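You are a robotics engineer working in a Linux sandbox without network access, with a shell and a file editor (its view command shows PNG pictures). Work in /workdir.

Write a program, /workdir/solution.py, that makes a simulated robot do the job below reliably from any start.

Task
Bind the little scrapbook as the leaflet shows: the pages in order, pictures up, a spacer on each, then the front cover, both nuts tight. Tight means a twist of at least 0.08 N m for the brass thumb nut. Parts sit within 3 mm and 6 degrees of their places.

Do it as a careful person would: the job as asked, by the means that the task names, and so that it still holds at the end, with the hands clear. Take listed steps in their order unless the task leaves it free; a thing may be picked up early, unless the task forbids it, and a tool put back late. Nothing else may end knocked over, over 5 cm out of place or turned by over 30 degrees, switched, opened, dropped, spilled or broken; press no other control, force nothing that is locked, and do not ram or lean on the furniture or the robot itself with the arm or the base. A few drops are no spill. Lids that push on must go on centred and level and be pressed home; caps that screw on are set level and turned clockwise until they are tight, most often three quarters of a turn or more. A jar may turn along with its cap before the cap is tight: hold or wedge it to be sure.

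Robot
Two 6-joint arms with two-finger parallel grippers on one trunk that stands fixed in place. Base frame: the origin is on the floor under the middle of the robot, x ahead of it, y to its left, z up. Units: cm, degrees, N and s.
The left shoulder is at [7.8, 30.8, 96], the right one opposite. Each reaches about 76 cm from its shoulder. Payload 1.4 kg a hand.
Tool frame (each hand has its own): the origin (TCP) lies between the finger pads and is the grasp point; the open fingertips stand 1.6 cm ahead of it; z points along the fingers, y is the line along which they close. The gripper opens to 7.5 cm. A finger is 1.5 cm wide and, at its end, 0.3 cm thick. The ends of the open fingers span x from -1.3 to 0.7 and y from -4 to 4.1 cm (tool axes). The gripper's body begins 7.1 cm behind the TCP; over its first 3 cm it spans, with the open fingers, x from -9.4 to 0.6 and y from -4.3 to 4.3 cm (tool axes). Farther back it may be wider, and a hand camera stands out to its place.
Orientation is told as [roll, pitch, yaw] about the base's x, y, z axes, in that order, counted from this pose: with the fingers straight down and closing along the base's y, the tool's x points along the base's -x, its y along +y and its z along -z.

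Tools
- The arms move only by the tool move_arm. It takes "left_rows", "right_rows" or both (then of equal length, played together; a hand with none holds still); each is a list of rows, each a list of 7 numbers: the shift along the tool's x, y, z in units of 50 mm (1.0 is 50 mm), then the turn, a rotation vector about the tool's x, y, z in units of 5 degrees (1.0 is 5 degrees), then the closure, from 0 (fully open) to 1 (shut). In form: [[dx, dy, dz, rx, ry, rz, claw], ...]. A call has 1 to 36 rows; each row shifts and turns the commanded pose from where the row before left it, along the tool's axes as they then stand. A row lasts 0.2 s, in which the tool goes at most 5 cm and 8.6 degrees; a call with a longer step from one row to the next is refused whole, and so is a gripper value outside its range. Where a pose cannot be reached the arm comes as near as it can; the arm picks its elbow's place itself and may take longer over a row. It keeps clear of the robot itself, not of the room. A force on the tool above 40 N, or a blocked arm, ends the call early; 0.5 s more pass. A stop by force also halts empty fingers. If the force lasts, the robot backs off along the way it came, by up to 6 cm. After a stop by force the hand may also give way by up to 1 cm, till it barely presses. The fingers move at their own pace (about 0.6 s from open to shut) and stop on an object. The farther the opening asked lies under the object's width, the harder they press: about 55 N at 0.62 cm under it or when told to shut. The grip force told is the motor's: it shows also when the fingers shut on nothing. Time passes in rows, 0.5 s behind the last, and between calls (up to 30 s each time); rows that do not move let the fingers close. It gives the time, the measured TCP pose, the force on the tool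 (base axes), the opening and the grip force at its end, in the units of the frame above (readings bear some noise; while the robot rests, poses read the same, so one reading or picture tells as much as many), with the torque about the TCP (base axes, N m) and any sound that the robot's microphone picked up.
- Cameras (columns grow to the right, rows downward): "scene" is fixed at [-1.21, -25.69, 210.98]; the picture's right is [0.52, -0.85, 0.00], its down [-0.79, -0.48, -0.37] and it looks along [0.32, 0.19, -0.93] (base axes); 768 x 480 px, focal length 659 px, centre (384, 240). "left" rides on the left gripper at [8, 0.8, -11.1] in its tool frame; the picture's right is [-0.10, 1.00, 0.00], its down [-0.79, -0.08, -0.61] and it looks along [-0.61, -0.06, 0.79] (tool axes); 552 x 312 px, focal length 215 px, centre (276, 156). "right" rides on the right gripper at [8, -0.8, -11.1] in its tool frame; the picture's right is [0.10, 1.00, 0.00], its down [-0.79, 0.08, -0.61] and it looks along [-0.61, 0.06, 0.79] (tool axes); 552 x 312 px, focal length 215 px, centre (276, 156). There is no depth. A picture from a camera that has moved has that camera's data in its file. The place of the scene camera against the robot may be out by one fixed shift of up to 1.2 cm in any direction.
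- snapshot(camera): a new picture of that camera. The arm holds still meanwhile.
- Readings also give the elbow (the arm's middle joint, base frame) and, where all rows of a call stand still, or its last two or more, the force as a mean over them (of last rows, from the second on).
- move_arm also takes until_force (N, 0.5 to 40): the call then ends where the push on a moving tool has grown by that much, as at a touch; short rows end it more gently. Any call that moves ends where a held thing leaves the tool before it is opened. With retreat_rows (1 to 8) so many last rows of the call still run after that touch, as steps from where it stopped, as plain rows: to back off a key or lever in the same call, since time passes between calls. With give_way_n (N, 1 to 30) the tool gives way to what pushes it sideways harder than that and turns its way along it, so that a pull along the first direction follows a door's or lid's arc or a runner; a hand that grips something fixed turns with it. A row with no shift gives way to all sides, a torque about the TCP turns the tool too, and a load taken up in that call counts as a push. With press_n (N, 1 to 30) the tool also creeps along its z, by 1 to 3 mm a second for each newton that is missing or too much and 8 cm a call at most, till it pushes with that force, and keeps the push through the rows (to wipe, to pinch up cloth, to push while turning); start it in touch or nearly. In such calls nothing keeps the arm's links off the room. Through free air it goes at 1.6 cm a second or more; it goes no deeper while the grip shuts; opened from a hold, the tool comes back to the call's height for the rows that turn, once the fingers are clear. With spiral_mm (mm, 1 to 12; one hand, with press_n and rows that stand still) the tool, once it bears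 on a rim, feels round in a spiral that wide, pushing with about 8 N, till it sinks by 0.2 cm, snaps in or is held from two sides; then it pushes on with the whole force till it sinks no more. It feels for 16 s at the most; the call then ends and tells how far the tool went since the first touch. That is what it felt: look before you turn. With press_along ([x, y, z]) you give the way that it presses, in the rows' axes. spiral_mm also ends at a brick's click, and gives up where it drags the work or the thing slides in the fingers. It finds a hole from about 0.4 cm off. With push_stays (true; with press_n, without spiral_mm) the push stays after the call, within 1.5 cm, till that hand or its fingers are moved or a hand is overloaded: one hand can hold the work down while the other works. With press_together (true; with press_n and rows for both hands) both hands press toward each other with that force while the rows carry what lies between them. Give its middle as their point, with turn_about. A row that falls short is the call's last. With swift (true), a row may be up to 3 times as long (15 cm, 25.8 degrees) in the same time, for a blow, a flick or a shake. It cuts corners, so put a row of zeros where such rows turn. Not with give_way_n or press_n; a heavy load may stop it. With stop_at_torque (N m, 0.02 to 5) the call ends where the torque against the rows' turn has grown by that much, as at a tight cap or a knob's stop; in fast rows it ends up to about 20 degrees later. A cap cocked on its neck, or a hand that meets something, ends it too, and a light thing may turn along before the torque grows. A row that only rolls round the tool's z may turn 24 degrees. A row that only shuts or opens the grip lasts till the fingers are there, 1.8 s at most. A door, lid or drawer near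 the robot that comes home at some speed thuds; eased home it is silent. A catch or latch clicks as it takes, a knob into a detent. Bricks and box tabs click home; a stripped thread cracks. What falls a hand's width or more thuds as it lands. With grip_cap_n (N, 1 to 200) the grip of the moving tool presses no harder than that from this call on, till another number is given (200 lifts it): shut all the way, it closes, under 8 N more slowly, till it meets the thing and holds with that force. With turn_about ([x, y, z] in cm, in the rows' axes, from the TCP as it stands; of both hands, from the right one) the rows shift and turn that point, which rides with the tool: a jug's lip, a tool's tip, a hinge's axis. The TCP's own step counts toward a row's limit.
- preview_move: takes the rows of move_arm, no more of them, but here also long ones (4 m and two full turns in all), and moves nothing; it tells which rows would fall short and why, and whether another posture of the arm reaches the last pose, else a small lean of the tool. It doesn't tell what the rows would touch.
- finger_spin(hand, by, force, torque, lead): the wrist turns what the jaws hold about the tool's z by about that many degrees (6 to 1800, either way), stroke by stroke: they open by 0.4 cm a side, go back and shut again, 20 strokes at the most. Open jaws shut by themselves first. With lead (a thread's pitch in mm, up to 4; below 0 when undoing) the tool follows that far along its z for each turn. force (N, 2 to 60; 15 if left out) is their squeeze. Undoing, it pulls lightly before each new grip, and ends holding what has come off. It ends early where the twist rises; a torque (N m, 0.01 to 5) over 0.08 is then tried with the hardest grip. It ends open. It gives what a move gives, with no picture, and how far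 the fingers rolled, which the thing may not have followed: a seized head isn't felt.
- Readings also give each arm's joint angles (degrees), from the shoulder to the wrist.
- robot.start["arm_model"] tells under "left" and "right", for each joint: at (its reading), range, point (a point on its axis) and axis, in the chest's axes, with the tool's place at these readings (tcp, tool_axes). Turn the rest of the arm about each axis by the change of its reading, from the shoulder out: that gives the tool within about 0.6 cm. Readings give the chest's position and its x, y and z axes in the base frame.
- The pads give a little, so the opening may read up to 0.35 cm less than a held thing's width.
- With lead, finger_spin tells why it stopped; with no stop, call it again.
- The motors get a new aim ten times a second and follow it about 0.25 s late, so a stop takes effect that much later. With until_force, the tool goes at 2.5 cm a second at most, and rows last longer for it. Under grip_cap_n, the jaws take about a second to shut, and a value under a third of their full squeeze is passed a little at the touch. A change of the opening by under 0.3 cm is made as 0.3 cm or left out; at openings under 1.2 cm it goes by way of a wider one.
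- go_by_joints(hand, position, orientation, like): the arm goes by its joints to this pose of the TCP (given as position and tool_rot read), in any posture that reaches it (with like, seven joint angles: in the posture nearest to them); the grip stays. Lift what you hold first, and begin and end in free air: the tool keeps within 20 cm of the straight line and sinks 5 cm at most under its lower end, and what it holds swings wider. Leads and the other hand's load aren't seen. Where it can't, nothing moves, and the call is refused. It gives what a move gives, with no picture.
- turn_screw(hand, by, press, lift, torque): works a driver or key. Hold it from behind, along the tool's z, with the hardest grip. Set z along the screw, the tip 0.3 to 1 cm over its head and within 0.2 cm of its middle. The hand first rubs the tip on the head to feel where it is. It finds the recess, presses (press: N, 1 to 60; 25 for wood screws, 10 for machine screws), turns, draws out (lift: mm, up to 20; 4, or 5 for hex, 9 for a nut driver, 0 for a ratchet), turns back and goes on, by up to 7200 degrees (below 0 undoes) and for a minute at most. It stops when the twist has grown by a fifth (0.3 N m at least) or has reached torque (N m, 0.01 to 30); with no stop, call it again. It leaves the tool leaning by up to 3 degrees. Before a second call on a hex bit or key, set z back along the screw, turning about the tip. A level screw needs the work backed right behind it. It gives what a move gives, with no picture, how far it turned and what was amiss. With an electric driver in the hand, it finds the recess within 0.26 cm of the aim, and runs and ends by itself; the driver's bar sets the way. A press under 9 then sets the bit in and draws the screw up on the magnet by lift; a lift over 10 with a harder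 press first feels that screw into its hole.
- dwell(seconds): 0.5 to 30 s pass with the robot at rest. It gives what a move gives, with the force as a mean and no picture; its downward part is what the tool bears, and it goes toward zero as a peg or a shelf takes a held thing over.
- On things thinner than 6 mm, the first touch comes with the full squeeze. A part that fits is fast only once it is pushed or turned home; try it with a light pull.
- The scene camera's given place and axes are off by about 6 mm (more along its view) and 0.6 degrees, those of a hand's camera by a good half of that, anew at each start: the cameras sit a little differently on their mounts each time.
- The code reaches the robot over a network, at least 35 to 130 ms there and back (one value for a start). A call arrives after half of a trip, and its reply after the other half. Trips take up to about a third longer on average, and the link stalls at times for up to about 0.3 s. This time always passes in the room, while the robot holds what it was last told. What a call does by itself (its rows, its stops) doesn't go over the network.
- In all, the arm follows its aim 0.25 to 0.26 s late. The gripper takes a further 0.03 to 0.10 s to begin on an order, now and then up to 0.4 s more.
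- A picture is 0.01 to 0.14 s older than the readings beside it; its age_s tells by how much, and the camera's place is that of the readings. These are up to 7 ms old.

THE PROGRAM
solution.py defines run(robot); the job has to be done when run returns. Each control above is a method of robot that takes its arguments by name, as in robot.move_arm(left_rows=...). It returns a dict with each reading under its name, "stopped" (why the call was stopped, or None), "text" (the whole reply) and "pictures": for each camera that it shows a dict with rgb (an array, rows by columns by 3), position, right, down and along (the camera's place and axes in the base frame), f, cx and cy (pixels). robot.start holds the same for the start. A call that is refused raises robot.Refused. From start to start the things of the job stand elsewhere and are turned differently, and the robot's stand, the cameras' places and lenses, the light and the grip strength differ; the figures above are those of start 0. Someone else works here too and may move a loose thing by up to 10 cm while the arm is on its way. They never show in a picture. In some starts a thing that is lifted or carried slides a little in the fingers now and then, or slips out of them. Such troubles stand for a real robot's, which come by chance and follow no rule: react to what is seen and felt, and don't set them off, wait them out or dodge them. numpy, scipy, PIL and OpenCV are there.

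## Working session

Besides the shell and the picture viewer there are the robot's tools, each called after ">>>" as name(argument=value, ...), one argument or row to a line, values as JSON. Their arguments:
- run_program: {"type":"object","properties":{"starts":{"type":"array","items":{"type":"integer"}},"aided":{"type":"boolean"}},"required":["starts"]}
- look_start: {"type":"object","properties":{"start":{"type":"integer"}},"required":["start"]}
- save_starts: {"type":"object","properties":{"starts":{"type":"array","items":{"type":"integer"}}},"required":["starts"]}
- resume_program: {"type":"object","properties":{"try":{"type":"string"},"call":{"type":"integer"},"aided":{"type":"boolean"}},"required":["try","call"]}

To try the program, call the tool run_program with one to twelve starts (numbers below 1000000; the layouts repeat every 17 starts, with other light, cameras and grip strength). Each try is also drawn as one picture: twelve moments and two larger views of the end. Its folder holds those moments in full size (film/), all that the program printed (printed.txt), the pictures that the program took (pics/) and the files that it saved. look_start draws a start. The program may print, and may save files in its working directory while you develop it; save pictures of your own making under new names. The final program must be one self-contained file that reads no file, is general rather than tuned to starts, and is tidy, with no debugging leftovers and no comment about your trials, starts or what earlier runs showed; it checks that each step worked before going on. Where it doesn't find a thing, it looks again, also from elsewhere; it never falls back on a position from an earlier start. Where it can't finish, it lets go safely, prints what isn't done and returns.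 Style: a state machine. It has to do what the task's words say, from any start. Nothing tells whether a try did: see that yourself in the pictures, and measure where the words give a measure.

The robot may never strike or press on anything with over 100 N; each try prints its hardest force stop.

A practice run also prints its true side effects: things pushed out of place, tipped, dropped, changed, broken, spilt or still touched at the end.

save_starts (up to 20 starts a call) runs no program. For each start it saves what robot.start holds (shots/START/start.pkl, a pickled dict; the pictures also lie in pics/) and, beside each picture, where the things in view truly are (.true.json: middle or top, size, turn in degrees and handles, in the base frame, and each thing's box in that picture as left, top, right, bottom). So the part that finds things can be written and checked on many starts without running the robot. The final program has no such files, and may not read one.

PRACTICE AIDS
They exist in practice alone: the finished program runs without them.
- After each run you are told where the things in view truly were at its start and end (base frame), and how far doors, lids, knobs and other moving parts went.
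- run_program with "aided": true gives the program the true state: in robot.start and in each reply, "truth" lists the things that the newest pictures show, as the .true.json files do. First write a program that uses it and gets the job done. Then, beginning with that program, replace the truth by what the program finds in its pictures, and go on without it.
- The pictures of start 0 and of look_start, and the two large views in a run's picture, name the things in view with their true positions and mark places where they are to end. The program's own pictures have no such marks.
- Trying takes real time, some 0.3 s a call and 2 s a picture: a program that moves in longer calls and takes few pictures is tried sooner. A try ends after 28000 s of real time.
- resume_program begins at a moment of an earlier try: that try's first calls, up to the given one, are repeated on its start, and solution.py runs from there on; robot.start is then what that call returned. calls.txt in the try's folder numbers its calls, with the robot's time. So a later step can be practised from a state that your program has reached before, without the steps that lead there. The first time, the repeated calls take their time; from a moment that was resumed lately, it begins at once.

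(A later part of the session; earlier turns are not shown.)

```bash
cd /workdir && cat src/f_scene.py
```

```text
# ---------------------------------------------------------------- scene

PAGES = ('blue', 'yellow', 'green', 'pink')
TABLE_ZONE, BOOK_ZONE = np.add(BOARD, (-12, -1, -14, 14)), (-8, 8, -15, 6)


class Part(Body):
    """A loose thing. Its frame rides with the board, a hand or the book, and with nothing while it is not found."""

    def __init__(self, name, shape, belief):
        super().__init__(name, shape, Frame(belief))
        self.level_known = self.bound = False

    @property
    def known(self):
        return self.frame.parent is not None

    @property
    def held(self):
        return isinstance(self.frame.parent, Arm)

    def loosen(self, shift, degrees):
        """Allows for a motion of the part: between the pads of a hand, on what it lies on, or freely."""
        degrees = degrees * (0.2 if self.shape.round else 1)
        if self.held:
            self.frame.loosen(0, np.multiply(degrees, (0.15, 1, 0.15)))
            if self.shape.round:
                self.frame.loosen(np.multiply(shift, (0.2, 0.2, 1)), 0, self.frame.parent.pose[:3, :3].T)
            else:
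                self.frame.loosen(np.multiply(shift, (1, 0.1, 1)), 0)
        elif self.level_known:
            self.frame.loosen((shift, shift, 0), (0, 0, degrees))
        else:
            self.frame.loosen(shift, degrees)

    def forget(self):
        self.frame.parent, self.level_known, self.bound = None, False, False
        self.shape = NUT if self.shape.round else self.shape


class Scene:
    """What is known of the arms and the things, and how pictures add to it."""

    def __init__(self, robot):
        self.belief, self.matches = Belief(), {}
        self.arms = [Arm(robot, self.belief, name) for name in ('left', 'right')]
        self.board, self.board_known = Frame(self.belief), False
        self.book = Frame(self.belief, self.board, deviations=spread((0.04, 0.04, 0.01), (0.1, 0.1, 0.4)))
        self.ground, self.cradle = Body('board', board_shape(), self.board), Body('cradle', cradle_shape(), self.board)
        self.back, self.rests = Body('back', back_shape(), self.book), Body('rests', rests_shape(), self.board)
        self.fixture = [self.ground, self.cradle, self.back, Body('posts', posts_shape(), self.book), self.rests]
        shapes = [(name + ' page', page_shape(COLOURS[name])) for name in PAGES]
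        shapes += [('front cover', front_shape())] + [('spacer', spacer_shape())] * 4 + [('nut', NUT)] * 2
        self.parts = [Part(name, shape, self.belief) for name, shape in shapes]
        self.nuts = self.parts[-2:]

    @property
    def bodies(self):
        return self.fixture + [part for part in self.parts if part.known]

    @property
    def covers(self):
        return [body for arm in self.arms for body in arm.covers()]

    @property
    def stack(self):
        return sorted((part for part in self.parts if part.bound and not part.shape.round), key=lambda part: part.frame.local[2, 3])

    @property
    def stack_top(self):
        return BACK_TOP + sum(part.shape.thickness for part in self.stack)

    def in_book(self, body):
        return inv(self.book.pose) @ body.pose

    def doubt(self, view, body):
        """By how many pixels a body may lie off in a view."""
        point = body.pose[:3, 3]
        motion = body.frame.motion(point) - view.camera.motion(point)
        return np.sqrt(np.trace(motion[:3] @ self.belief.cov @ motion[:3].T) / 2) * view.focus / np.linalg.norm(point - view.eye)

    def fit(self, view, wanted, reach, prior):
        """Moves the belief's mean to fit the wanted bodies' edges. Gives their matches and the new covariance."""
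        belief = self.belief
        while True:
            view.follow()
            edges = measure_edges(view, self.bodies, self.covers, wanted, reach)
            if not edges:
                return {}, belief.cov
            for tolerance in np.maximum(0.5, 0.6 * reach * 0.6 ** np.arange(4)):
                information, pull = map(sum, zip(*(group.equations(view, tolerance) for group in edges)))
                system = np.eye(len(prior)) + belief.cov @ information
                belief.mean = belief.mean + np.linalg.solve(system, belief.cov @ pull + prior - belief.mean)
                view.follow()
            if reach <= 2:
                cov = np.linalg.solve(system, belief.cov)
                return {group.body: group.match(view) for group in edges}, (cov + cov.T) / 2
            reach = max(2, round(reach / 2.2))

    def draws(self, count):
        return np.random.default_rng(0).multivariate_normal(self.belief.mean, self.belief.cov, count, method='eigh')

    def coarse_starts(self, view, count):
        """The likely values of the belief under which the models' colours fall best on the picture's."""
        pixels = view.grid(6)
        depth, colour, owner = view.cast(self.bodies + self.covers, pixels)
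        use = np.isfinite(colour).all(1) & (owner < len(self.bodies))
        if not use.any():
            return []
        points = view.eye + depth[use, None] * view.rays(pixels[use])
        _, kind, sizes = np.unique(colour[use], axis=0, return_inverse=True, return_counts=True)
        weights, expected = 1 / np.sqrt(sizes[kind.ravel()]), colour_features(colour[use])
        features = colour_features(cv2.blur(view.rgb, (3, 3)) / view.gain)
        draws, scores = self.draws(800), []
        for motion in (draws - self.belief.mean) @ (view.camera.motion(view.eye) - self.board.motion(view.eye)).T:
            spots = view.project(points, nudge(view.pose, motion))[0]
            column, row = np.clip(spots.round(), 0, view.size - 1).astype(int).T
            scores.append(weights @ np.exp(-0.5 * (((features[row, column] - expected) / (0.13, 0.15, 0.4)) ** 2).sum(1)))
        return draws[np.argsort(scores)[::-1][:count]]

    def best_fit(self, view, wanted, reach, starts):
        """Fits the wanted bodies from one start after the other, till they match: score, matches and state."""
        belief, prior = self.belief, self.belief.mean.copy()
        best, mostly_covered = (0, {}, belief.state), [self.rests, *self.stack[:-2]]
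        for belief.mean in starts:
            matches, cov = self.fit(view, wanted, reach, prior)
            telling = [match for body, match in matches.items() if match > GOOD_MATCH or body not in mostly_covered]
            if telling and np.mean(telling) > best[0]:
                best = np.mean(telling), matches, (belief.mean, cov)
            if best[0] > SURE_MATCH:
                break
        belief.mean = prior
        view.follow()
        return best

    def register(self, view):
        """Fits all that is known to a view, and learns from the bodies that match. Tells whether it fitted."""
        belief, prior = self.belief, self.belief.mean.copy()
        view.follow()
        view.balance(self.bodies + self.covers)
        reach = int(np.clip(2.5 * self.doubt(view, self.ground), 3, 12))
        best = self.best_fit(view, self.bodies, reach, [prior])
        if best[0] < SURE_MATCH:
            best = max(best, self.best_fit(view, self.bodies, 7, self.coarse_starts(view, 5)), key=lambda fit: fit[0])
        score, matches, (mean, cov) = best
        self.matches = matches if score > 0.45 else {}
        if self.matches:
            belief.mean = mean
            fitting = [body for body, match in self.matches.items() if match > body.shape.least_match]
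            belief.cov = self.fit(view, fitting, 2, prior)[1] if 0 < len(fitting) < len(self.matches) else cov
            view.balance(self.bodies + self.covers)
        view.follow()
        return bool(self.matches)

    def follow(self, view, body, loosen, enough):
        """Looks round a body's place for a better fit, in case that it has slid or tipped."""
        for shift, degrees in ((0.25, 4), (0.6, 12)):
            if self.matches.get(body, 1) > enough:
                break
            before = self.belief.state
            loosen(shift, degrees)
            match, _, state = self.best_fit(view, [body], 6, [self.belief.mean, *self.draws(4)])
            if match > max(GOOD_MATCH, self.matches[body] + 0.1):
                note('FOLLOWED', body.name, self.matches[body], match, state[0][body.frame.slot] - before[0][body.frame.slot])
                self.belief.state, self.matches[body] = state, match
            else:
                self.belief.state = before
            view.follow()

    def sees(self, part):
        return part.known and self.matches.get(part, 0) > part.shape.least_match

    def look(self, arm, focus=None):
        """Takes a picture and learns from it, most of all about one part."""
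        view = arm.photograph()
        self.book.loosen((0.01, 0.01, 0), (0, 0, 0.1))
        for part in self.parts:
            if not part.bound:
                part.loosen(0.01, 0.6 if part.held else 0.08)
        if not self.register(view):
            raise Setback('a picture shows nothing that is known')
        if focus and focus.known and focus.shape is not CROWN:
            self.follow(view, focus, focus.loosen, GOOD_MATCH if focus.held else SURE_MATCH)
        for part in self.parts:
            if self.sees(part) and not part.level_known and part.frame.parent is self.board:
                self.set_level(part)
        return view

    def shake_book(self):
        """Allows for the book having moved in its cradle, and the parts on their posts."""
        self.book.loosen((0.03, 0.03, 0), (0, 0, 0.5))
        for part in self.stack:
            part.frame.loosen((0.02, 0.02, 0.005), (0, 0, 0.5))

    def find_fingers(self, arm, view):
        """Learns from the open fingers' outline how the camera sits on the hand."""
        before = self.belief.state
        matches, cov = self.fit(view, arm.fingers + [self.ground], 6, before[0])
        arm.fingers_found = min(matches.get(finger, 0) for finger in arm.fingers) > GOOD_MATCH
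        self.belief.state = (self.belief.mean, cov) if arm.fingers_found else before
        view.follow()

    def bears(self, nut, foot):
        """Whether a nut can stand with its foot at a point on the board's frame: on something, and not in anything."""
        under, inside = (min(body.gap(apply(self.board.pose, foot + rise * Z)) for body in self.bodies if body is not nut)
                         for rise in (-0.1, 0.45))
        return under < 0.3 and inside > 0.25

    def set_level(self, part):
        """Takes in that a part lies flat on a rest, the board, the table or the book, once only one can be meant."""
        place, slot, is_nut = part.frame.local, part.frame.slot, part.shape.round
        slant, doubts = 90 * round(tilt(place) / 90) * is_nut, self.belief.cov[slot, slot][2, :3]
        floor = place[2, 3] - {0: 0, 90: NUT_RADIUS, 180: NUT_HEIGHT + 0.05}[slant]
        foot = np.r_[apply(place, part.shape.middle)[:2], floor]
        if is_nut:
            levels = [level for level in (*LEVELS, self.stack_top) if abs(level - floor) < 0.3 + 2.5 * np.sqrt(doubts[2])
                      and self.bears(part, foot + (level - floor) * doubts / doubts[2])]
        else:
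            levels = [level for level in LEVELS if abs(level - floor) < 0.2 and doubts[2] < 0.12 ** 2]
        if len(levels) == 1 and abs(tilt(place) - slant) < (15 if is_nut else 3):
            part.frame.anchor = pose(turn(unit(np.cross(Z, place[:3, 2])), slant - tilt(place)) @ place[:3, :3], place[:3, 3])
            self.belief.mean[slot] = change_between(part.frame.anchor, place)
            self.belief.tell(slot.start + 2, levels[0] - floor, 0.02)
            for index in (slot.start + 3, slot.start + 4):
                self.belief.tell(index, 0, np.radians(0.3))
            part.level_known = True

    def hider(self, view, bodies, twins=()):
        """A test for the points, given as pixels and depths, that bodies or hands hide or that lie over a twin."""
        pixels = np.stack(np.meshgrid(*(np.arange(1, size, 3) for size in view.size)), -1)
        depth, _, owner = view.cast([*twins, *bodies, *self.covers], pixels)
        depth[(owner >= 0) & (owner < len(twins))] = 0
        depth = cv2.erode(np.minimum(depth, 1e3).reshape(pixels.shape[:2]), np.ones((2, 2)))
        return lambda pixels, far: depth[(pixels[:, 1] // 3).astype(int), (pixels[:, 0] // 3).astype(int)] < far - 0.1

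    def find_board(self, view):
        """Looks for the back cover's white sheet on the green board."""
        features = colour_features(view.rgb)
        green = (features[..., :2] < 0.03).all(2) & (features[..., :2].sum(2) < -0.22)
        green &= view.rgb[..., 1] > np.percentile(view.rgb[..., 1], 20)
        if green.mean() < 0.04:
            return view
        view.gain = np.median(view.rgb[green], axis=0) / COLOURS['board']
        before = self.belief.state
        plane = pose(at=(0, 0, BOOK_HEIGHT + BACK_TOP))
        for guess in sum(colour_guesses(view, self.back.shape, plane, (20, 80, -50, 50), self.hider(view, []), 3), []):
            self.board.put(None, raised(guess, -BACK_TOP), spread((2, 2, 0.1), (0, 0, 6)))
            if self.register(view) and min(self.matches.get(body, 0) for body in self.fixture[:3]) > 0.82:
                self.board_known = True
                break
            self.belief.state = before
        return view

    def confirm(self, view, part):
        """From close by, makes sure how a part lies, as other ways may have fitted from afar. Tells whether it lies as believed."""
        believed, match, frame = part.pose, self.matches.get(part, 0), part.frame
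        before, needed = (self.belief.state, frame.parent, frame.anchor, part.level_known), merit(part, match) + 0.1
        note('merit', match, needed)
        if needed < 0.92:
            found = self.try_tips(view, part, *self.level_places(part))
            change = np.abs(apply(part.pose, np.outer((0, 1), Z)) - apply(believed, np.outer((0, 1), Z))).max()
            if match > part.shape.least_match and (not found or change < 0.25 or merit(part, self.matches[part]) < needed):
                self.belief.state, frame.parent, frame.anchor, part.level_known = before
                view.follow()
        if part.known and part.shape.round and shows_wrong_face(view, part):
            frame.put(self.board, inv(self.board.pose) @ part.pose @ NUT.turned(turn(X, 180)), spread(0.15, 4))
            part.level_known = False
        return part.known and np.allclose(part.pose, believed)

    def review(self, view):
        """In an overview, follows the book and the loose parts, and forgets the parts that are gone from their place."""
        top = [self.back, *(part for part in self.stack if part.shape.long)][-1]
        self.follow(view, top, self.book.loosen, GOOD_MATCH)
        for part in self.parts:
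            if part.known and not part.bound and part in self.matches and np.linalg.norm(part.middle - view.eye) < 42:
                self.follow(view, part, part.loosen, GOOD_MATCH)
                if self.matches[part] < FAIR_MATCH:
                    note('GONE', part.name, self.matches[part], part.frame.local)
                    part.forget()

    def places_by_colour(self, view, part, level, zone):
        """Lists of level poses on the board's frame, a list for each spot that has the part's colour."""
        rise = 0.6 * part.shape.high[2]
        twins = [other for other in self.parts if other.known and other.name == part.name]
        hidden = self.hider(view, self.bodies[1:], twins)
        guesses = colour_guesses(view, part.shape, raised(self.board.pose, level + rise), zone, hidden, 3)
        return [[raised(inv(self.board.pose) @ guess, -rise) for guess in ways] for ways in guesses]

    def search(self, view, part):
        """Looks in a view for a part that lies level on its rests, the board or the table."""
        level, deviations = (BOARD_LEVEL, (1, 1, 0)) if part.shape.round else (REST_LEVEL - 0.2, (4, 4, 8))
        return any(self.try_places(view, part, self.board, places, spread((0.8, 0.8, 0.6), deviations), SURE_MATCH)
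                   for places in self.places_by_colour(view, part, level, TABLE_ZONE))

    def search_posts(self, view, part):
        """Looks in a view for a part that sits on the posts, at any height."""
        heights = np.arange(self.stack_top, POST_TOP + 0.15, 0.3)
        if part.shape.round:
            part.shape, places = CROWN, [pose(at=foot + height * Z) for foot in HOLES for height in heights]
            return self.try_places(view, part, self.book, places, spread((0.05, 0.05, 0.1), (1, 1, 0)), GOOD_MATCH)
        places = [pose(rotation(sag * (height - self.stack_top) / 10 * X), height * Z)
                  for height in heights for sag in range(1 + part.shape.long)]
        return self.try_places(view, part, self.book, places, spread((0.1, 0.1, 0.2), (4, 4, 2)), SURE_MATCH)

    def search_fallen(self, view, part):
        """Looks in a view for a part that lies tipped in any way, on the board or on the book."""
        for level, zone in ((REST_LEVEL - 0.4, TABLE_ZONE), (self.stack_top + 0.3, BOOK_ZONE)):
            for places in self.places_by_colour(view, part, level, zone):
                if self.try_tips(view, part, *places):
                    return self.try_tips(view, part, *self.level_places(part))
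        return False

    def level_places(self, part):
        """The level poses on the board's frame that have the part's middle and, either way round, its heading."""
        place = inv(self.board.pose) @ pose(turn(Z, heading(part.pose)), part.middle) @ pose(at=-part.shape.middle)
        return [place @ part.shape.turned(turn(Z, half)) for half in ((0, 180) if part.shape.long else (0,))]

    def try_tips(self, view, part, *places):
        """Fits a part in all the ways that it may lie about some level places on the board's frame."""
        places = [place @ part.shape.turned(tip) for place in places for tip in part.shape.tips]
        return self.try_places(view, part, self.board, places, spread(0.8, 10), GOOD_MATCH)

    def try_places(self, view, part, parent, places, deviations, least):
        """Fits a part from each of some places and keeps the best fit, if it is good enough."""
        before, results, part.level_known = self.belief.state, [], False
        for place in places:
            part.frame.put(parent, place, deviations)
            matches, cov = self.fit(view, [part], 5, self.belief.mean.copy())
            if matches.get(part, 0) > least and self.plausible(view, part):
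                results.append((merit(part, matches[part]), matches[part], place, (self.belief.mean, cov)))
            self.belief.state = before
        if results:
            _, self.matches[part], part.frame.anchor, self.belief.state = max(results, key=lambda result: result[0])
            note('FOUND', part.name, self.matches[part], self.in_book(part), tilt(part.pose), len(places))
        else:
            part.forget()
        view.follow()
        return part.known

    def plausible(self, view, part):
        """Whether a fitted part lies where a part can lie, apart from its twins, and has its colour in the picture."""
        out, _, height = apply(inv(self.board.pose), part.middle)
        twins = [other for other in self.parts if other.known and other.name == part.name and (other.shape.round or not other.bound)]
        if (out > TABLE_ZONE[1] or not TABLE_LEVEL - 0.4 < height < POST_TOP + 1.2 or self.cradle.gap(part.middle + 0.3 * Z) < 0.25
                or any(other is not part and np.linalg.norm(other.middle - part.middle) < 1.2 for other in twins)):
            return False
        corners = view.project(apply(part.pose, part.shape.bounds.corners))[0]
        pixels = view.grid(2)
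        pixels = pixels[((pixels > corners.min(0)) & (pixels < corners.max(0))).all(1)]
        _, colour, owner = view.cast([part] + [body for body in self.bodies if body is not part] + self.covers, pixels)
        column, row = pixels[(owner == 0) & ((colour == part.shape.colour).all(1) | (part.shape is NUT))].T
        return len(row) > 3 and colour_likeness(view.rgb[row, column] / view.gain, part.shape).mean() > 0.25
```

```bash
cd /workdir && cat src/g_plan.py; ls runs | tail -8; cat dev/sb.sh dev/n.sh
```

```text
# ---------------------------------------------------------------- planning

PAD = np.array([(x, 0, z) for x in np.arange(-2.2, 0.71, 0.05) for z in np.arange(0, 1.69, 0.04)
                if z < 1.95 - x and z < 2.2 + 1.05 * x])
FINGER = np.array([(x, y * (0.3 + 0.16 * (1.68 - z)), z) for y in (0, 1) for z in (1.68, 1.25, 0.5, -0.3, -1.2, -2.4, -4.5)
                   for x in np.linspace(max(z - 2.18, -7), min(1.95 - z, 0.7), int(3.8 - z))])
BODY = np.array([(x, y, z) for y in (-1, 0, 1) for x, y, z in (
    (9.7, 2.2 * y, -9.8), (11.2, 2.2 * y, -11.8), (6.3, 2.2 * y, -12.4), (-9.4, 5 * y, -7.1), (-5, 5 * y, -7.1),
    (0.8, 6 * y, -7.1), (-8.5, 4 * y, -16), (0, 4 * y, -16))])
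TRAVEL_HEIGHT = BOOK_HEIGHT + POST_TOP + 4.5
NUT_OPENING, LONGEST_SWEEP = 3.0, 180
SPARE_SPOTS = ((-10.5, -6), (-10.5, -1), (-10.5, -11), (0, -33), (-13.5, 20))
LEANS = range(-40, 41, 4)

Grip = collections.namedtuple('Grip', 'arm hold width opening')


def hand_turn(side, lean):
    """Fingers down, turned by side about the upright, and leant so that the camera goes down."""
    return turn(Z, side) @ turn(Y, -lean) @ FINGERS_DOWN


def grip_pose(side, lean, tip_level, touch_level):
    """The tool over an origin, with the fingertips at one level and the pads' middle upright over it at another."""
    rot = hand_turn(side, lean)
    pad = PAD @ rot.T
    lift = tip_level - pad[:, 2].min()
    middle = pad[np.abs(pad[:, 2] + lift - touch_level) < 0.1].mean(0)
    return pose(rot, (-middle[0], -middle[1], lift))


def nut_grip(lean):
    return grip_pose(0, lean, 0.4, 0.8)


def cheapest(options, further):
    """The least total cost and its option. Options come with a first cost; further gives the rest for one of them."""
    best = np.inf, None
    for cost, option in sorted(options, key=lambda pair: pair[0]):
        if cost >= best[0]:
            break
        best = min(best, (cost + further(option), option), key=lambda pair: pair[0])
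    return best


class Obstacles:
    """Boxes round what the hands must keep off: the things, the board, and the room beyond the board."""

    def __init__(self, scene, spare=None):
        boxes = [(body.pose, solid.corners) for body in scene.bodies if body is not spare for solid in body.shape.solids]
        boxes += [(scene.board.pose, np.array(corners)) for corners in (
            [(BOARD[1] + 1.5, -60, -5), (60, 60, 25)], [(-10, BOARD[3] + 13, -5), (60, 90, 12)])]
        self.into = np.array([inv(place) for place, _ in boxes])
        self.low, self.high = (np.array([pick(corners, axis=0) for _, corners in boxes]) for pick in (np.min, np.max))

    def distance(self, points):
        local = points @ self.into[:, :3, :3].swapaxes(1, 2) + self.into[:, None, :3, 3]
        return np.maximum(self.low[:, None] - local, local - self.high[:, None]).max(2).min(0)

    def clear(self, tool, opening):
        """Whether the hand stays clear at a pose. The fingertips may come nearest."""
        fingers = np.vstack([(FINGER + opening / 2 * Y) * (1, side, 1) for side in (-1, 1)])
        margins = np.r_[np.clip(0.3 * (1.0 - fingers[:, 2]), 0.07, 0.4), np.full(len(BODY), 0.8)]
        return (self.distance(apply(tool, np.vstack([fingers, BODY]))) > margins).all()

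    def ease(self, arm, tools, opening=OPEN):
        """The least joint room over some poses; below zero if one of them can't be taken."""
        room = min(arm.room(tool) for tool in tools)
        return room if room < 0 or all(self.clear(tool, opening) for tool in tools) else -1


def strain(room, least=3):
    return np.inf if room < least else max(0, 12 - room) ** 2 / 12


def over_posts(pitch, roll):
    """A flat part's pose in the book's axes, its lower hole at no height, its far end raised by pitch."""
    return pose(turn(X, -pitch) @ turn(Y, roll), (0, 0, HOLES[1, 0] * abs(np.sin(np.radians(roll)))))


def plan_threading(scene, obstacles, arm, part, hold, least=3):
    """The cheapest way to carry a flat part down the posts: the cost, and the part's pose at no height."""
    def further(course):
        tools = [scene.book.pose @ raised(course, height) @ hold for height in (POST_TOP + 0.6, scene.stack_top + 0.8)]
        return strain(obstacles.ease(arm, tools), least)

    ways = itertools.product((1, 4, 7), (0, -3, 3, -6, 6, -8, 8), (0,) if part.shape.long else (0, 180))
    return cheapest([((pitch / 4) ** 2 + (roll / 3) ** 2, over_posts(pitch, roll) @ pose(turn(Z, half)))
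                     for pitch, roll, half in ways], further)


def plan_view(scene, arm, target, distance):
    """A pose from which the arm's camera has a point in the clear part of its picture, or None."""
    toward, obstacles = target - arm.shoulder, Obstacles(scene)
    facing, best = np.degrees(np.arctan2(toward[1], toward[0])), (np.inf, None)
    for side, lean in itertools.product((0, -25, 25, -50, 50), (5, 15, 25, 35)):
        rot = hand_turn(facing + side, lean)
        tool = pose(rot, target - rot @ (arm.camera.anchor[:3, 3] + distance * unit(np.array([-0.36, 0, 0.93]))))
        room = obstacles.ease(arm, [tool]) if scene.board_known else arm.room(tool)
        best = min(best, (strain(room) + (side / 40) ** 2 + (lean / 20) ** 2, tool), key=lambda plan: plan[0])
    return best[1]


def plan_sweep(scene, obstacles, arm, post, hold, least=5):
    """The headings, first and last, through which the arm can turn a nut clockwise on a post."""
    sides = range(170, -171, -10)
    tools = ([scene.book.pose @ pose(turn(Z, side), post + height * Z) @ hold for height in (POST_TOP + 0.4, POST_TOP - 0.65)]
             for side in sides)
    free = [obstacles.ease(arm, pair, NUT_OPENING) >= least for pair in tools]
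    runs = [[side for side, _ in run] for good, run in itertools.groupby(zip(sides, free), key=lambda pair: pair[1]) if good]
    run = max(runs, key=len, default=[0])
    spare = max(0, run[0] - run[-1] - LONGEST_SWEEP) / 2
    return run[0] - spare, run[-1] + spare


def sweep_cost(sweep, lean):
    first, last = sweep
    return np.inf if first - last < 30 else 1000 / (first - last) + (lean / 25) ** 2


def plan_strokes(scene, nut, post):
    """The grip and sweep with which a nut on a post is screwed down in the fewest strokes."""
    obstacles = Obstacles(scene, nut)
    sweeps = {(arm, lean): plan_sweep(scene, obstacles, arm, post, nut_grip(lean))
              for arm, lean in itertools.product(scene.arms, range(5, 41, 5))}
    cost, way = cheapest([(way[0].name == 'left', way) for way in sweeps], lambda way: sweep_cost(sweeps[way], way[1]))
    if cost == np.inf:
        raise Setback('no hand can turn the nut')
    return Grip(way[0], nut_grip(way[1]), 2 * NUT_RADIUS, NUT_OPENING), sweeps[way]


def plan_squaring(scene):
    """The grip, told in the book's axes, that closes on both covers at the middle of their long sides."""
    obstacles, width = Obstacles(scene), 2 * scene.back.shape.high[0]
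    options = [((lean / 20) ** 2, Grip(arm, pose(at=-6 * Y) @ grip_pose(side, lean, 0.5, 1.5), width, OPEN))
               for arm, side, lean in itertools.product(scene.arms, (-90, 90), LEANS)]
    return cheapest(options, lambda grip: strain(obstacles.ease(
        grip.arm, [scene.book.pose @ raised(grip.hold, height) for height in (0, 3)])))[1]


def grip_lines(part, any_line):
    """Where the fingers can close on a part: cost, a point at the part's underside, direction, width and thickness."""
    shape, place, width = part.shape, part.pose, 2 * part.shape.high[0]
    if shape.round:
        axis = place[:3, 2]
        ways = [turn(Z, side) @ X for side in range(0, 180, 15)] if abs(axis[2]) > 0.9 else [Z]
        return [(0, part.middle - 0.3 * np.hypot(*axis[:2]) * Z, unit(np.cross(axis, way)), width, 0) for way in ways]
    lines = [(0, place[:3, 3], place[:3, 0], width, shape.thickness)]
    if any_line and shape.long:
        lines += [(0, apply(place, along * Y), place[:3, 0], width, shape.high[2]) for along in (-2.5, -5, -8)]
    elif any_line:
        lines += [(3, place[:3, 3], place[:3, 1], 2 * shape.high[1], shape.thickness)]
    return lines + [(cost + 1, point - abs(way[2]) * width / 2 * Z, unit(way * (1, 1, 0)), width * np.hypot(*way[:2]), thickness)
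                    for cost, point, way, width, thickness in lines if any_line and abs(way[2]) > 0.08]


def grips(scene, obstacles, part, leans, any_line):
    """The grips that can be taken on a part, each with its cost and lean."""
    for cost, point, way, width, thickness in grip_lines(part, any_line):
        if abs(way[2]) > 0.6:
            continue
        across = unit(np.cross(Z, way))
        axes = pose(np.c_[way, across, np.cross(way, across)], point)
        openings = (min(OPEN, width + 2.4), width + 1)
        sizes = list(itertools.product(np.arange(-0.12, thickness - 0.02, 0.11), openings))
        for arm, side, lean in itertools.product(scene.arms, (-90, 90), leans):
            tool = axes @ grip_pose(side, lean, 0, 0.35)
            room = min(arm.room(tool), arm.room(raised(tool, 1.5)))
            for tip, opening in sizes if room > 3 else ():
                if all(obstacles.clear(raised(tool, tip + height), opening) for height in (0, 1.5)):
                    yield (cost + strain(room) + 6 * tip + 2 * (opening < openings[0]) + 1, lean,
                           Grip(arm, inv(part.pose) @ raised(tool, tip), width, opening))
                    break


def plan_flat_grip(scene, part):
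    """The grip with which a flat part is best taken straight to the posts; the camera should face their near side."""
    obstacles = Obstacles(scene, part)
    options = [(cost + ((lean - 8) / 10) ** 2 + 6 * part.shape.long * (grip.hold[1, 0] < 0), grip)
               for cost, lean, grip in grips(scene, obstacles, part, LEANS, False)]
    return cheapest(options, lambda grip: plan_threading(scene, obstacles, grip.arm, part, grip.hold)[0])[1]


def plan_nut_grip(scene, nut, post):
    """The grip with which an upright nut is best taken straight to a post."""
    if tilt(nut.pose) > 10:
        return None
    obstacles = Obstacles(scene, nut)
    turning = functools.cache(lambda arm, lean: 0.3 * sweep_cost(plan_sweep(scene, obstacles, arm, post, nut_grip(lean)), 3 * lean))
    options = [(cost + ((heading(nut.pose @ grip.hold @ pose(FINGERS_DOWN)) - 30) / 60) ** 2, (grip, lean))
               for cost, lean, grip in grips(scene, obstacles, nut, range(0, 41, 5), False)]
    cost, way = cheapest(options, lambda way: turning(way[0].arm, way[1]))
    return way and way[0]


def plan_set_down(scene, obstacles, part, grip):
    """The cheapest way to set a held part down, level and the right way round if it can be: cost and the tool's pose."""
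    shape, options = part.shape, []
    corners = np.vstack([solid.corners for solid in shape.solids])
    outline = np.array(list(itertools.product(*(np.linspace(low - 0.5, high + 0.5, int(high - low) + 3)
                                                for low, high in zip(shape.low[:2], shape.high[:2])), [0])))
    for side, lean in itertools.product(range(-150, 181, 30), LEANS):
        rot = hand_turn(side, lean) @ grip.hold[:3, :3].T
        slope, askew = tilt(rot), abs(heading(rot)) * (not shape.round)
        if not shape.round and not shape.long:
            slope, askew = min(slope, 180 - slope), min(askew, 180 - askew)
        cost, rise = (slope + askew) / 8 + (lean / 40) ** 2, 0.1 - (corners @ rot[2]).min()
        options += [(cost + 3 + 0.1 * index, pose(rot, (*(spot - rot[:2] @ shape.middle), BOARD_LEVEL + rise)))
                    for index, spot in enumerate(SPARE_SPOTS)]
        if slope < 5 and askew < 5 and not shape.round:
            options += [(cost, pose(rot, (*spot, REST_LEVEL + rise))) for spot in (LONG_RESTS if shape.long else SHORT_RESTS)]

    def further(place):
        tool = scene.board.pose @ raised(place, 0.1) @ grip.hold
        cost = strain(obstacles.ease(grip.arm, [tool, raised(tool, 2)], grip.width + 1.4))
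        floor = apply(place, outline) * (1, 1, 0) + (apply(place, corners)[:, 2].min() + 0.25) * Z
        return cost if cost < np.inf and obstacles.distance(apply(scene.board.pose, floor)).min() > 0.3 else np.inf

    cost, place = cheapest(options, further)
    return cost, place if place is None else scene.board.pose @ place @ grip.hold


def plan_relay_grip(scene, part):
    """The grip with which a part that lies badly is best set down anew. A forward lean lets the camera see a nut's face."""
    obstacles = Obstacles(scene, part)
    options = [(cost + (lean / 40) ** 2 + 2 * (lean < 0), grip) for cost, lean, grip in grips(scene, obstacles, part, LEANS[::2], True)]
    best_turn = lambda grip: min(tilt(hand_turn(0, lean) @ grip.hold[:3, :3].T) for lean in LEANS) / 8 * part.shape.round
    options = sorted([(cost + best_turn(grip), grip) for cost, grip in options], key=lambda pair: pair[0])[:25]
    return cheapest(options, lambda grip: plan_set_down(scene, obstacles, part, grip)[0] - best_turn(grip))[1]
026_start200034
027_start200030
028_start200025
028_start200030
029_start200022
029_start200023
029_start200029
029_start200032
#!/bin/bash
for r in "$@"; do echo "== $r"; awk '/ STATE /{st=$4" "$5" "$6} /SETBACK|GONE|Traceback/{print $0" <"st">"}' $r/notes.txt | cut -c1-150
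awk '/ STATE /{if(st=="thread"||st=="set_nut"||st=="lower"&&p>1) printf "%s%s:%d/%d ", (st=="lower"?"L-":""), substr(nm,1,5), ($1-c0)/2-p, p; st=$4; nm=$5; c0=$1;p=0} /push/{p++}' $r/notes.txt; echo; grep -E "tight [0-9]|pinch" $r/notes.txt | cut -d' ' -f3- | tr '\n' ';'; echo; done
#!/bin/bash
awk -v a=$2 -v b=$3 '$1>=a && $1<=b' /workdir/runs/$1/notes.txt | grep -vE "${4:-XXXX}" | sed 's/\b0\././g' | cut -c1-130 | awk '{ $2=""; if($0!=l) print; l=$0 }'
```

```bash
cd /workdir && cat > dev/t40.py <<'E'
import sys,re,glob
for r in sorted(glob.glob('runs/02[2-9]_*')):
    try: L=open(r+'/notes.txt').read().splitlines()
    except: continue
    last=None;out=[]
    for i,l in enumerate(L):
        w=l.split()
        if ' holes ' in l: last=l
        if 'STATE check_seat' in l and last:
            nums=re.findall(r'-?\d+\.?\d*(?:e-?\d+)?',last.split('holes')[1])
            # next holes
            res='?'
            nxt=None
            for m in L[i+1:i+8]:
                if ' holes ' in m and nxt is None: nxt=re.findall(r'-?\d+\.?\d*(?:e-?\d+)?',m.split('holes')[1])
                if 'released' in m: res='ok';break
                if 'SETBACK' in m: res='FAIL';break
            nm=l.split('check_seat')[1].strip()[:5]
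            out.append(f"{nm}:{nums[0]},{nums[1]},z{nums[2]},d{nums[3]}->{nxt and nxt[2]}{'' if res=='ok' else ' '+res}")
    if out: print(r[5:],' | '.join(out))
E
python3 dev/t40.py | sed 's/\b0\././g'
```

```text
026_start200025 blue :-.04,.01,z2.53,d0.20->.43 | space:-.06,.00,z1.10,d0.01->.57 | yello:-.05,.05,z1.73,d0.21->.91 | space:.08,.14,z2.52,d0.03->None FAIL | space:.03,.15,z1.93,d0.07->1.12 | green:.05,.03,z2.27,d0.18->1.41 | space:-.06,.04,z2.31,d0.01->1.61 | pink :-.08,.08,z2.72,d0.19->1.93 | space:.01,.13,z2.92,d0.02->2.12 | front:-.03,.05,z2.80,d0.01->2.39
026_start200030 blue :-.03,.13,z2.53,d0.01->.45 | space:-.07,.11,z1.13,d0.21->.63 | yello:.06,.05,z2.17,d0.43->.93 | space:-.04,.02,z1.73,d0.20->1.08 | green:.05,.06,z2.25,d0.21->1.40 | space:-.06,.10,z2.47,d0.22->1.59 | pink :.07,.26,z3.05,d0.23->1.94 | space:.09,.07,z2.68,d0.19->2.09 | front:-.01,-.05,z2.50,d0.01->2.44
026_start200032 blue :-.56,.06,z1.08,d0.01->.08 FAIL | blue :-.65,.21,z1.35,d0.02->None FAIL | blue :-.52,.13,z1.07,d0.01->None FAIL | blue :-.07,.17,z0.16,d0.14->.03 FAIL | blue :-.29,.07,z1.16,d0.01->-.55 FAIL | blue :-.64,.20,z1.03,d0.01->.50 FAIL
026_start200034 blue :.04,.08,z1.00,d0.01->.40 | space:.02,.05,z1.17,d0.01->.58 | yello:.09,.10,z2.63,d0.02->.90 | space:-.08,.10,z2.59,d0.00->None FAIL | space:-.00,.10,z2.58,d0.04->1.13 | green:-.04,-.01,z2.00,d0.03->1.42 | space:-.08,.15,z2.47,d0.02->1.54 | pink :-.02,.10,z2.62,d0.00->1.95 | space:-.04,-.07,z1.96,d0.03->2.13 | front:-.01,.08,z2.58,d0.02->2.52
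029_start200022 blue :-.04,.07,z0.90,d0.00->.40 | space:-.07,.04,z1.06,d0.01->.62 | yello:.07,.01,z1.65,d0.17->.92 | space:.05,.09,z1.80,d0.01->1.10 | green:-.03,.11,z2.13,d0.17->1.42 | space:.00,.06,z2.65,d0.01->1.62 | pink :.02,.08,z2.55,d0.19->1.95 | space:.04,.07,z2.65,d0.00->2.10 | front:.02,-.04,z2.70,d0.01->2.47
029_start200023 blue :.06,.03,z1.30,d0.18->.41 | space:.09,.06,z1.76,d0.20->.65 | yello:.10,-.07,z2.62,d0.13->.92 | space:-.06,.07,z1.89,d0.20->1.14 | green:-.03,.02,z2.40,d0.18->1.43 | space:-.02,.12,z2.37,d0.21->1.66 | pink :.10,-.02,z2.71,d0.20->None FAIL | pink :.17,.09,z2.26,d0.59->1.56 FAIL | pink :.10,.11,z1.60,d0.59->1.77 | space:.01,.10,z2.87,d0.02->1.94 FAIL | space:.01,-.08,z1.97,d0.13->1.98 | front:-.03,.19,z2.54,d0.20->2.29
029_start200029 blue :-.04,.02,z0.91,d0.01->.39 | space:.04,.06,z1.48,d0.01->.60 | yello:-.02,.07,z1.52,d0.03->.87 | space:.02,.05,z1.83,d0.01->1.08 | green:-.12,.09,z1.77,d0.02->1.37 | space:.02,.08,z2.29,d0.20->1.62 | pink :-.03,.08,z2.62,d0.01->2.52 FAIL | pink :-.10,.10,z1.56,d0.04->1.58 | space:.08,.08,z2.77,d0.21->1.91 FAIL | space:.03,.13,z2.56,d0.03->1.65 | front:.05,.03,z3.01,d0.18->2.53
029_start200032 blue :-.05,-.02,z1.23,d0.19->.40 | space:-.06,.10,z1.21,d0.22->.63 | yello:.11,-.09,z2.72,d0.25->.90 | space:.06,.07,z2.47,d0.23->1.11 | green:.04,-.01,z2.23,d0.21->1.42 | space:-.04,.08,z2.39,d0.21->1.63 | pink :.05,.03,z2.65,d0.21->1.92 | space:.09,.06,z3.03,d0.20->2.16 | front:-.03,.06,z3.12,d0.00->2.44
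```

```bash
cd /workdir && cat dev/tr.py | head -40; cat dev/wrap.py | head -80; for r in runs/029*; do grep -E "STATE (square|reach_nut|finish)|pinch|squared" $r/notes.txt | cut -c1-140 | head -30; echo; done
```

```text
"""tr.py RUN first last [pattern]: notes with the truth of the moved things"""
import sys,re,pickle
d='/workdir/runs/'+sys.argv[1];L=pickle.load(open(d+'/log.pkl','rb'));a,b=int(sys.argv[2]),int(sys.argv[3]);pat=sys.argv[4] if len(sys.argv)>4 else 'nut|back'
src=open(d+'/solution.py').read();base=int(src.split('RESUME = (')[1].split(',')[1].split(')')[0]) if '\nRESUME = (' in src else 0
for l in open(d+'/notes.txt'):
    if not l.split() or not l.split()[0].isdigit(): continue
    c=int(l.split()[0])
    if a<=c<=b and not re.search('STATE|course|scan',l):
        t=(L[c-base]['res'] or {}).get('truth') or [];t=t['things'] if isinstance(t,dict) else t
        l=re.sub(r' \[[^\]]*( [^\]]*){5}\]$','',l.strip()) if re.search('align|back|hover',l) else l.strip()
        print(l[:110],'|',' '.join(f"{x['name'].split()[-1]} {x['centre'][0]} {x['centre'][1]} {x['centre'][2]} y{x['yaw']:.0f} t{x['tilt']}" for x in t if re.search(pat,x['name']) and (x['centre'][2]>75.9 or 'spacer' not in x['name'])))


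# ================= development wrapper (not part of the final program)
import pickle, time, traceback, io, os
_LOG = []; _NOTES = []; _T = [0.0]; _JOB = [None]; _STATES = {}; _BASE = [0]
def _fmt(w):
    if isinstance(w, np.ndarray):
        if w.shape == (4, 4): w = np.r_[w[:3, 3], np.degrees(Rotation.from_matrix(w[:3, :3]).as_rotvec())]
        return '[' + ' '.join(f'{x:.2f}' for x in w.ravel()) + ']'
    if isinstance(w, (float, np.floating)): return f'{w:.2f}'
    return str(w)
def _shapes(scene):
    return [b.shape for b in scene.fixture + scene.parts + [f for a in scene.arms for f in a.fingers + [a.palm]] if not getattr(b.shape, 'round', 0) or b not in scene.parts] + [NUT, CROWN]
def _dump(job):
    ids = {id(s): i for i, s in enumerate(_shapes(job.scene))}
    class P(pickle.Pickler):
        def persistent_id(s, o):
            if o is job.robot: return ('robot', 0)
            if isinstance(o, type) and globals().get(o.__name__) is o and o.__module__ == Job.__module__: return ('cls', o.__name__)
            if id(o) in ids: return ('shape', ids[id(o)])
            if isinstance(o, np.ndarray) and o.dtype == np.uint8 and o.ndim == 3: return ('none', 0)
    f = io.BytesIO(); P(f).dump(job); return f.getvalue()
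def _load(data, robot, first):
    class R: start = first
    shapes = _shapes(Scene(R))
    class U(pickle.Unpickler):
        def persistent_load(s, p):
            return dict(robot=lambda: robot, cls=lambda: globals()[p[1]], shape=lambda: shapes[p[1]], none=lambda: None)[p[0]]()
    job = U(io.BytesIO(data)).load()
    fresh = Job(R)
    for old, new in [(job, fresh), (job.scene, fresh.scene), *zip(job.scene.arms, fresh.scene.arms), *zip(job.scene.parts, fresh.scene.parts)]:
        for k, v in new.__dict__.items(): old.__dict__.setdefault(k, v)
    return job
def note(*words):
    call = _BASE[0] + len(_LOG) - 1
    if words[0] == 'STATE' and _JOB[0] is not None: _STATES[call] = _dump(_JOB[0])
    if words[0] == 'holes' and _NOTES and _NOTES[-1].split(' ', 2)[2] == ' '.join(_fmt(w) for w in words): return
    _NOTES.append(f'{call} {_T[0]:.0f}s ' + ' '.join(_fmt(w) for w in words))
class _Logged:
    def __init__(s, robot):
        s.r, s.start, s.Refused = robot, robot.start, robot.Refused
        _LOG.append(dict(name='start', args={}, res=robot.start))
    def __getattr__(s, n):
        def f(**k):
            try: r = getattr(s.r, n)(**k)
            except s.Refused as e:
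                _LOG.append(dict(name=n, args=k, res=None, refused=str(e))); note('REFUSED', n, str(e)[:200]); raise
            _T[0] = r.get('time_s', _T[0])
            _LOG.append(dict(name=n, args=k, res=r)); return r
        return f
def run(robot):
    t = time.time(); live = type(robot).__name__ != 'Replay'; first = robot.start
    try:
        logged = _Logged(robot); resume = globals().get('RESUME')
        if resume:
            saved = pickle.load(open(f'/workdir/runs/{resume[0]}/states.pkl', 'rb')); first = saved['first']
            _JOB[0] = _load(saved[resume[1]], logged, first); _BASE[0] = resume[1]
        else: _JOB[0] = Job(logged)
        globals().get('experiment', Job.run)(_JOB[0])
    except Exception:
        _NOTES.append(traceback.format_exc()); print(traceback.format_exc()[-600:])
    finally:
        if live:
            for entry in _LOG[1:]:
                for picture in ((entry['res'] or {}).get('pictures') or {}).values():
                    picture['rgb'] = cv2.imencode('.png', picture['rgb'])[1]
            pickle.dump(_LOG, open('log.pkl', 'wb')); open('notes.txt', 'w').write('\n'.join(_NOTES) + '\n')
            pickle.dump(dict(_STATES, first=first), open('states.pkl', 'wb'))
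            print('real', round(time.time() - t), 'sim', _T[0], 'calls', len(_LOG), 'todo', len(_JOB[0].todo), 'setbacks', sum('SETBACK' in n for n in _NOTES))
333 526s STATE square None
343 539s pinch 5.76
346 542s squared [-0.00 0.04 0.02 -0.04 -0.08 -0.14] [-0.03 -0.05 2.43 0.00 -0.02 0.07] 0.91
370 586s STATE reach_nut nut
499 873s STATE reach_nut nut
570 1063s STATE reach_nut nut
583 1079s STATE square None
593 1099s pinch 5.73
596 1101s squared [0.05 -0.04 0.02 -0.05 -0.10 -0.20] [-0.04 0.02 2.43 0.02 -0.01 -0.02] 0.92
596 1101s STATE finish None

456 773s STATE square None
470 798s pinch 6.22
473 806s pinch 6.19
476 814s pinch 6.22
480 818s squared [0.10 0.01 0.13 0.27 -2.74 -1.77] [-0.07 0.02 2.39 -0.11 0.29 -0.17] 0.81
480 818s SETBACK the stack is not squared
486 826s STATE square None
498 846s pinch 6.19
501 855s pinch 6.22
504 863s pinch 6.19
508 868s squared [0.04 0.02 0.11 0.20 -2.24 -1.69] [-0.04 0.03 2.38 -0.13 0.36 -0.31] 0.84
508 868s SETBACK the stack is not squared
514 875s STATE square None
530 902s pinch 6.22
533 910s pinch 6.19
536 919s pinch 6.19
540 923s squared [0.00 0.05 0.10 0.18 -1.94 -1.49] [-0.04 0.03 2.38 -0.10 0.34 -0.80] 0.87
540 923s SETBACK the stack is not squared
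547 935s STATE square None
558 958s pinch 6.22
561 966s pinch 6.19
564 971s pinch 5.75
567 974s squared [0.01 0.05 0.09 0.14 -1.71 -1.16] [0.01 0.04 2.38 -0.03 0.28 -0.04] 0.88
599 1029s STATE reach_nut nut
727 1324s STATE reach_nut nut
811 1545s STATE reach_nut nut
824 1562s STATE square None
840 1585s pinch 6.80
843 1589s pinch 6.78
846 1593s pinch 6.80

313 459s STATE square None
332 507s pinch 5.76
335 509s squared [0.11 0.15 0.92 3.41 -0.34 0.65] [0.00 0.00 2.42 0.00 0.00 0.00] 0.41
335 509s SETBACK the stack is not squared
341 517s STATE square None
349 533s pinch 5.76
352 536s squared [-0.10 0.19 0.87 3.26 -0.37 0.46] [-0.01 -0.00 2.30 -0.59 -0.02 -0.07] 0.90
385 613s STATE reach_nut nut
395 631s STATE reach_nut nut
600 1051s STATE reach_nut nut
674 1239s STATE reach_nut nut
689 1257s STATE square None
703 1279s pinch 6.80
706 1283s pinch 5.76
709 1286s squared [-0.06 0.04 0.08 0.06 0.23 -0.09] [0.00 0.01 2.35 -0.14 -0.10 0.09] 0.99
709 1286s STATE finish None

344 528s STATE square None
356 545s pinch 5.74
359 548s squared [-0.07 0.06 0.02 -0.18 -0.04 -0.26] [-0.00 0.00 2.45 -0.11 -0.00 0.22] 0.94
387 593s STATE reach_nut nut
567 961s STATE reach_nut nut
653 1182s STATE reach_nut nut
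664 1197s STATE square None
676 1220s pinch 6.22
679 1226s pinch 5.74
682 1228s squared [-0.04 -0.05 0.01 -0.14 -0.04 0.10] [-0.04 0.02 2.41 -0.04 0.02 0.27] 0.97
682 1228s STATE finish None
```

```bash
cd /workdir && cat > dev/t41.py <<'E'
import sys,pickle,numpy as np
for r in sys.argv[1:]:
    L=pickle.load(open(r+'/log.pkl','rb'))
    N=[l.split() for l in open(r+'/notes.txt')]
    marks=[(int(w[0]),w[2] if w[2]!='STATE' else 'before') for w in N if len(w)>2 and (w[2]=='squared' or w[2:4]==['STATE','square'])]
    known={}
    print(r)
    for c,e in enumerate(L):
        t=(e['res'] or {}).get('truth') or [];t=t['things'] if isinstance(t,dict) else t
        for x in t: known[x['name']]=(c,x)
        for m,nm in marks:
            if c==m+(3 if nm=='before' else 0):
                b=[x for k,(cc,x) in known.items() if 'back' in k][0]
                a=np.radians(b['yaw'])
                print(c,nm,'back',b['centre'],b['yaw'],' '.join(f"{k[:4]}{'*'*(cc<c-3)}:{x['centre'][0]-b['centre'][0]:.1f}/{x['yaw']-b['yaw']:.0f}" for k,(cc,x) in known.items() if 'page' in k or 'front' in k))
E
python3 dev/t41.py runs/029*; python3 - <<'E'
import pickle
L=pickle.load(open('/workdir/runs/029_start200022/log.pkl','rb'))
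for e in L[::-1]:
    t=(e['res'] or {}).get('truth')
    if t: print(t[:3] if isinstance(t,list) else t);break
E
```

```text
runs/029_start200022
336 before back [49.5, -15.0, 77.1] -90.0 blue:0.0/0 yell:0.1/0 gree:-0.1/-1 pink:-0.1/-1 scra:0.0/0
346 squared back [49.4, -15.0, 77.1] -90.0 blue:0.0/-1 yell:0.1/0 gree:0.0/-1 pink:-0.1/-1 scra:0.0/0
586 before back [49.5, -15.1, 77.1] -90.0 blue:0.0/0 yell:0.1/1 gree:0.0/0 pink:-0.1/-1 scra:0.0/-1
596 squared back [49.5, -15.1, 77.1] -90.0 blue:-0.1/0 yell:0.0/1 gree:-0.1/0 pink:-0.1/0 scra:0.0/0
runs/029_start200023
459 before back [54.5, -5.0, 77.1] -90.0 blue:0.0/1 yell:0.1/0 gree:0.0/-1 pink:0.1/0 scra:-0.1/-2
480 squared back [54.4, -5.0, 77.1] -90.0 blue:0.0/1 yell:0.0/0 gree:-0.1/-1 pink:0.0/0 scra:-0.2/-2
489 before back [54.4, -5.0, 77.1] -90.0 blue:0.0/1 yell:0.0/0 gree:-0.1/-1 pink:0.0/0 scra:-0.2/-2
508 squared back [54.4, -5.0, 77.1] -90.0 blue:0.0/1 yell:0.0/0 gree:-0.1/-1 pink:0.0/0 scra:-0.2/-2
517 before back [54.4, -5.0, 77.1] -90.0 blue:0.0/1 yell:0.0/0 gree:-0.1/-1 pink:0.0/0 scra:-0.2/-2
540 squared back [54.4, -5.0, 77.1] -90.0 blue:0.0/0 yell:-0.1/-1 gree:-0.2/-2 pink:-0.1/-1 scra:-0.2/-2
550 before back [54.4, -5.0, 77.1] -90.0 blue:0.0/0 yell:-0.1/-1 gree:-0.2/-2 pink:-0.1/-1 scra:-0.2/-2
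567 squared back [54.4, -5.0, 77.1] -90.0 blue:0.0/0 yell:0.0/-1 gree:0.0/-1 pink:0.1/0 scra:0.0/-1
827 before back [54.5, -5.0, 77.1] -89.0 blue:-0.1/-1 yell:0.0/-1 gree:0.0/-1 pink:0.0/-1 scra:0.0/0
850 squared back [54.5, -5.0, 77.1] -90.0 blue:-0.1/0 yell:-0.1/0 gree:0.0/0 pink:0.0/0 scra:0.0/1
859 before back [54.5, -5.0, 77.1] -90.0 blue:-0.1/0 yell:-0.1/0 gree:0.0/0 pink:0.0/0 scra:0.0/1
880 squared back [54.5, -5.0, 77.1] -90.0 blue:-0.2/-1 yell:-0.2/-1 gree:-0.1/-1 pink:-0.1/-1 scra:-0.3/-2
889 before back [54.5, -5.0, 77.1] -90.0 blue:-0.2/-1 yell:-0.2/-1 gree:-0.1/-1 pink:-0.1/-1 scra:-0.3/-2
908 squared back [54.5, -5.0, 77.1] -90.0 blue:-0.2/-1 yell:-0.2/-1 gree:-0.1/-1 pink:-0.1/-1 scra:-0.3/-2
918 before back [54.5, -5.0, 77.1] -90.0 blue:-0.2/-1 yell:-0.2/-1 gree:-0.1/-1 pink:-0.1/-1 scra:-0.3/-2
936 squared back [54.5, -5.0, 77.1] -90.0 blue:-0.2/-1 yell:-0.2/-1 gree:-0.1/-1 pink:-0.1/-1 scra:-0.3/-2
945 before back [54.5, -5.0, 77.1] -90.0 blue:-0.2/-1 yell:-0.2/-1 gree:-0.1/-1 pink:-0.1/-1 scra:-0.3/-2
957 squared back [54.5, -5.0, 77.1] -90.0 blue:0.0/0 yell:0.0/0 gree:0.0/0 pink:0.0/0 scra:-0.1/-1
runs/029_start200029
316 before back [49.5, 5.0, 77.1] -90.0 blue:-0.1/0 yell:-0.2/-1 gree:-0.2/-2 pink:-0.1/0 scra:0.2/1
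335 squared back [49.5, 5.0, 77.1] -90.0 blue:0.0/0 yell:0.0/0 gree:0.0/-1 pink:0.0/0 scra:0.0/0
344 before back [49.5, 5.0, 77.1] -90.0 blue:0.0/0 yell:0.0/0 gree:0.0/-1 pink:0.0/0 scra:0.0/0
352 squared back [49.5, 5.0, 77.1] -90.0 blue:0.0/1 yell:0.0/0 gree:0.0/0 pink:-0.1/0 scra:-0.1/0
692 before back [49.5, 5.0, 77.1] -89.0 blue:-0.2/-2 yell:0.0/-1 gree:0.1/-1 pink:0.1/0 scra:0.1/0
709 squared back [49.5, 5.0, 77.1] -90.0 blue:-0.1/0 yell:0.0/0 gree:0.0/0 pink:0.0/0 scra:-0.1/0
runs/029_start200032
347 before back [54.4, -5.0, 77.1] -90.0 blue:0.0/0 yell:0.0/-1 gree:-0.2/-2 pink:-0.2/-2 scra:-0.1/-1
359 squared back [54.4, -5.0, 77.1] -90.0 blue:0.0/0 yell:0.0/0 gree:0.0/0 pink:0.0/-1 scra:0.0/0
667 before back [54.5, -5.0, 77.1] -89.0 blue:0.0/-1 yell:0.1/-1 gree:0.1/-1 pink:0.2/1 scra:0.1/1
682 squared back [54.5, -5.0, 77.1] -90.0 blue:-0.1/0 yell:0.0/-1 gree:0.0/0 pink:0.0/1 scra:0.0/0
[{'name': 'blue scrapbook page', 'centre': [49.4, -15.0, 76.0], 'size': [11.2, 5.6, 0.5], 'yaw': -90.0, 'tilt': 0, 'foot_top_z': [75.8, 76.3]}, {'name': 'grey spacer strip', 'centre': [49.5, -10.3, 76.1], 'size': [1.7, 5.6, 0.3], 'yaw': 90.0, 'tilt': 0, 'foot_top_z': [76.0, 76.3]}, {'name': 'yellow scrapbook page', 'centre': [49.5, -15.0, 76.5], 'size': [11.2, 5.6, 0.5], 'yaw': -89.0, 'tilt': 0, 'foot_top_z': [76.3, 76.8]}]
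```

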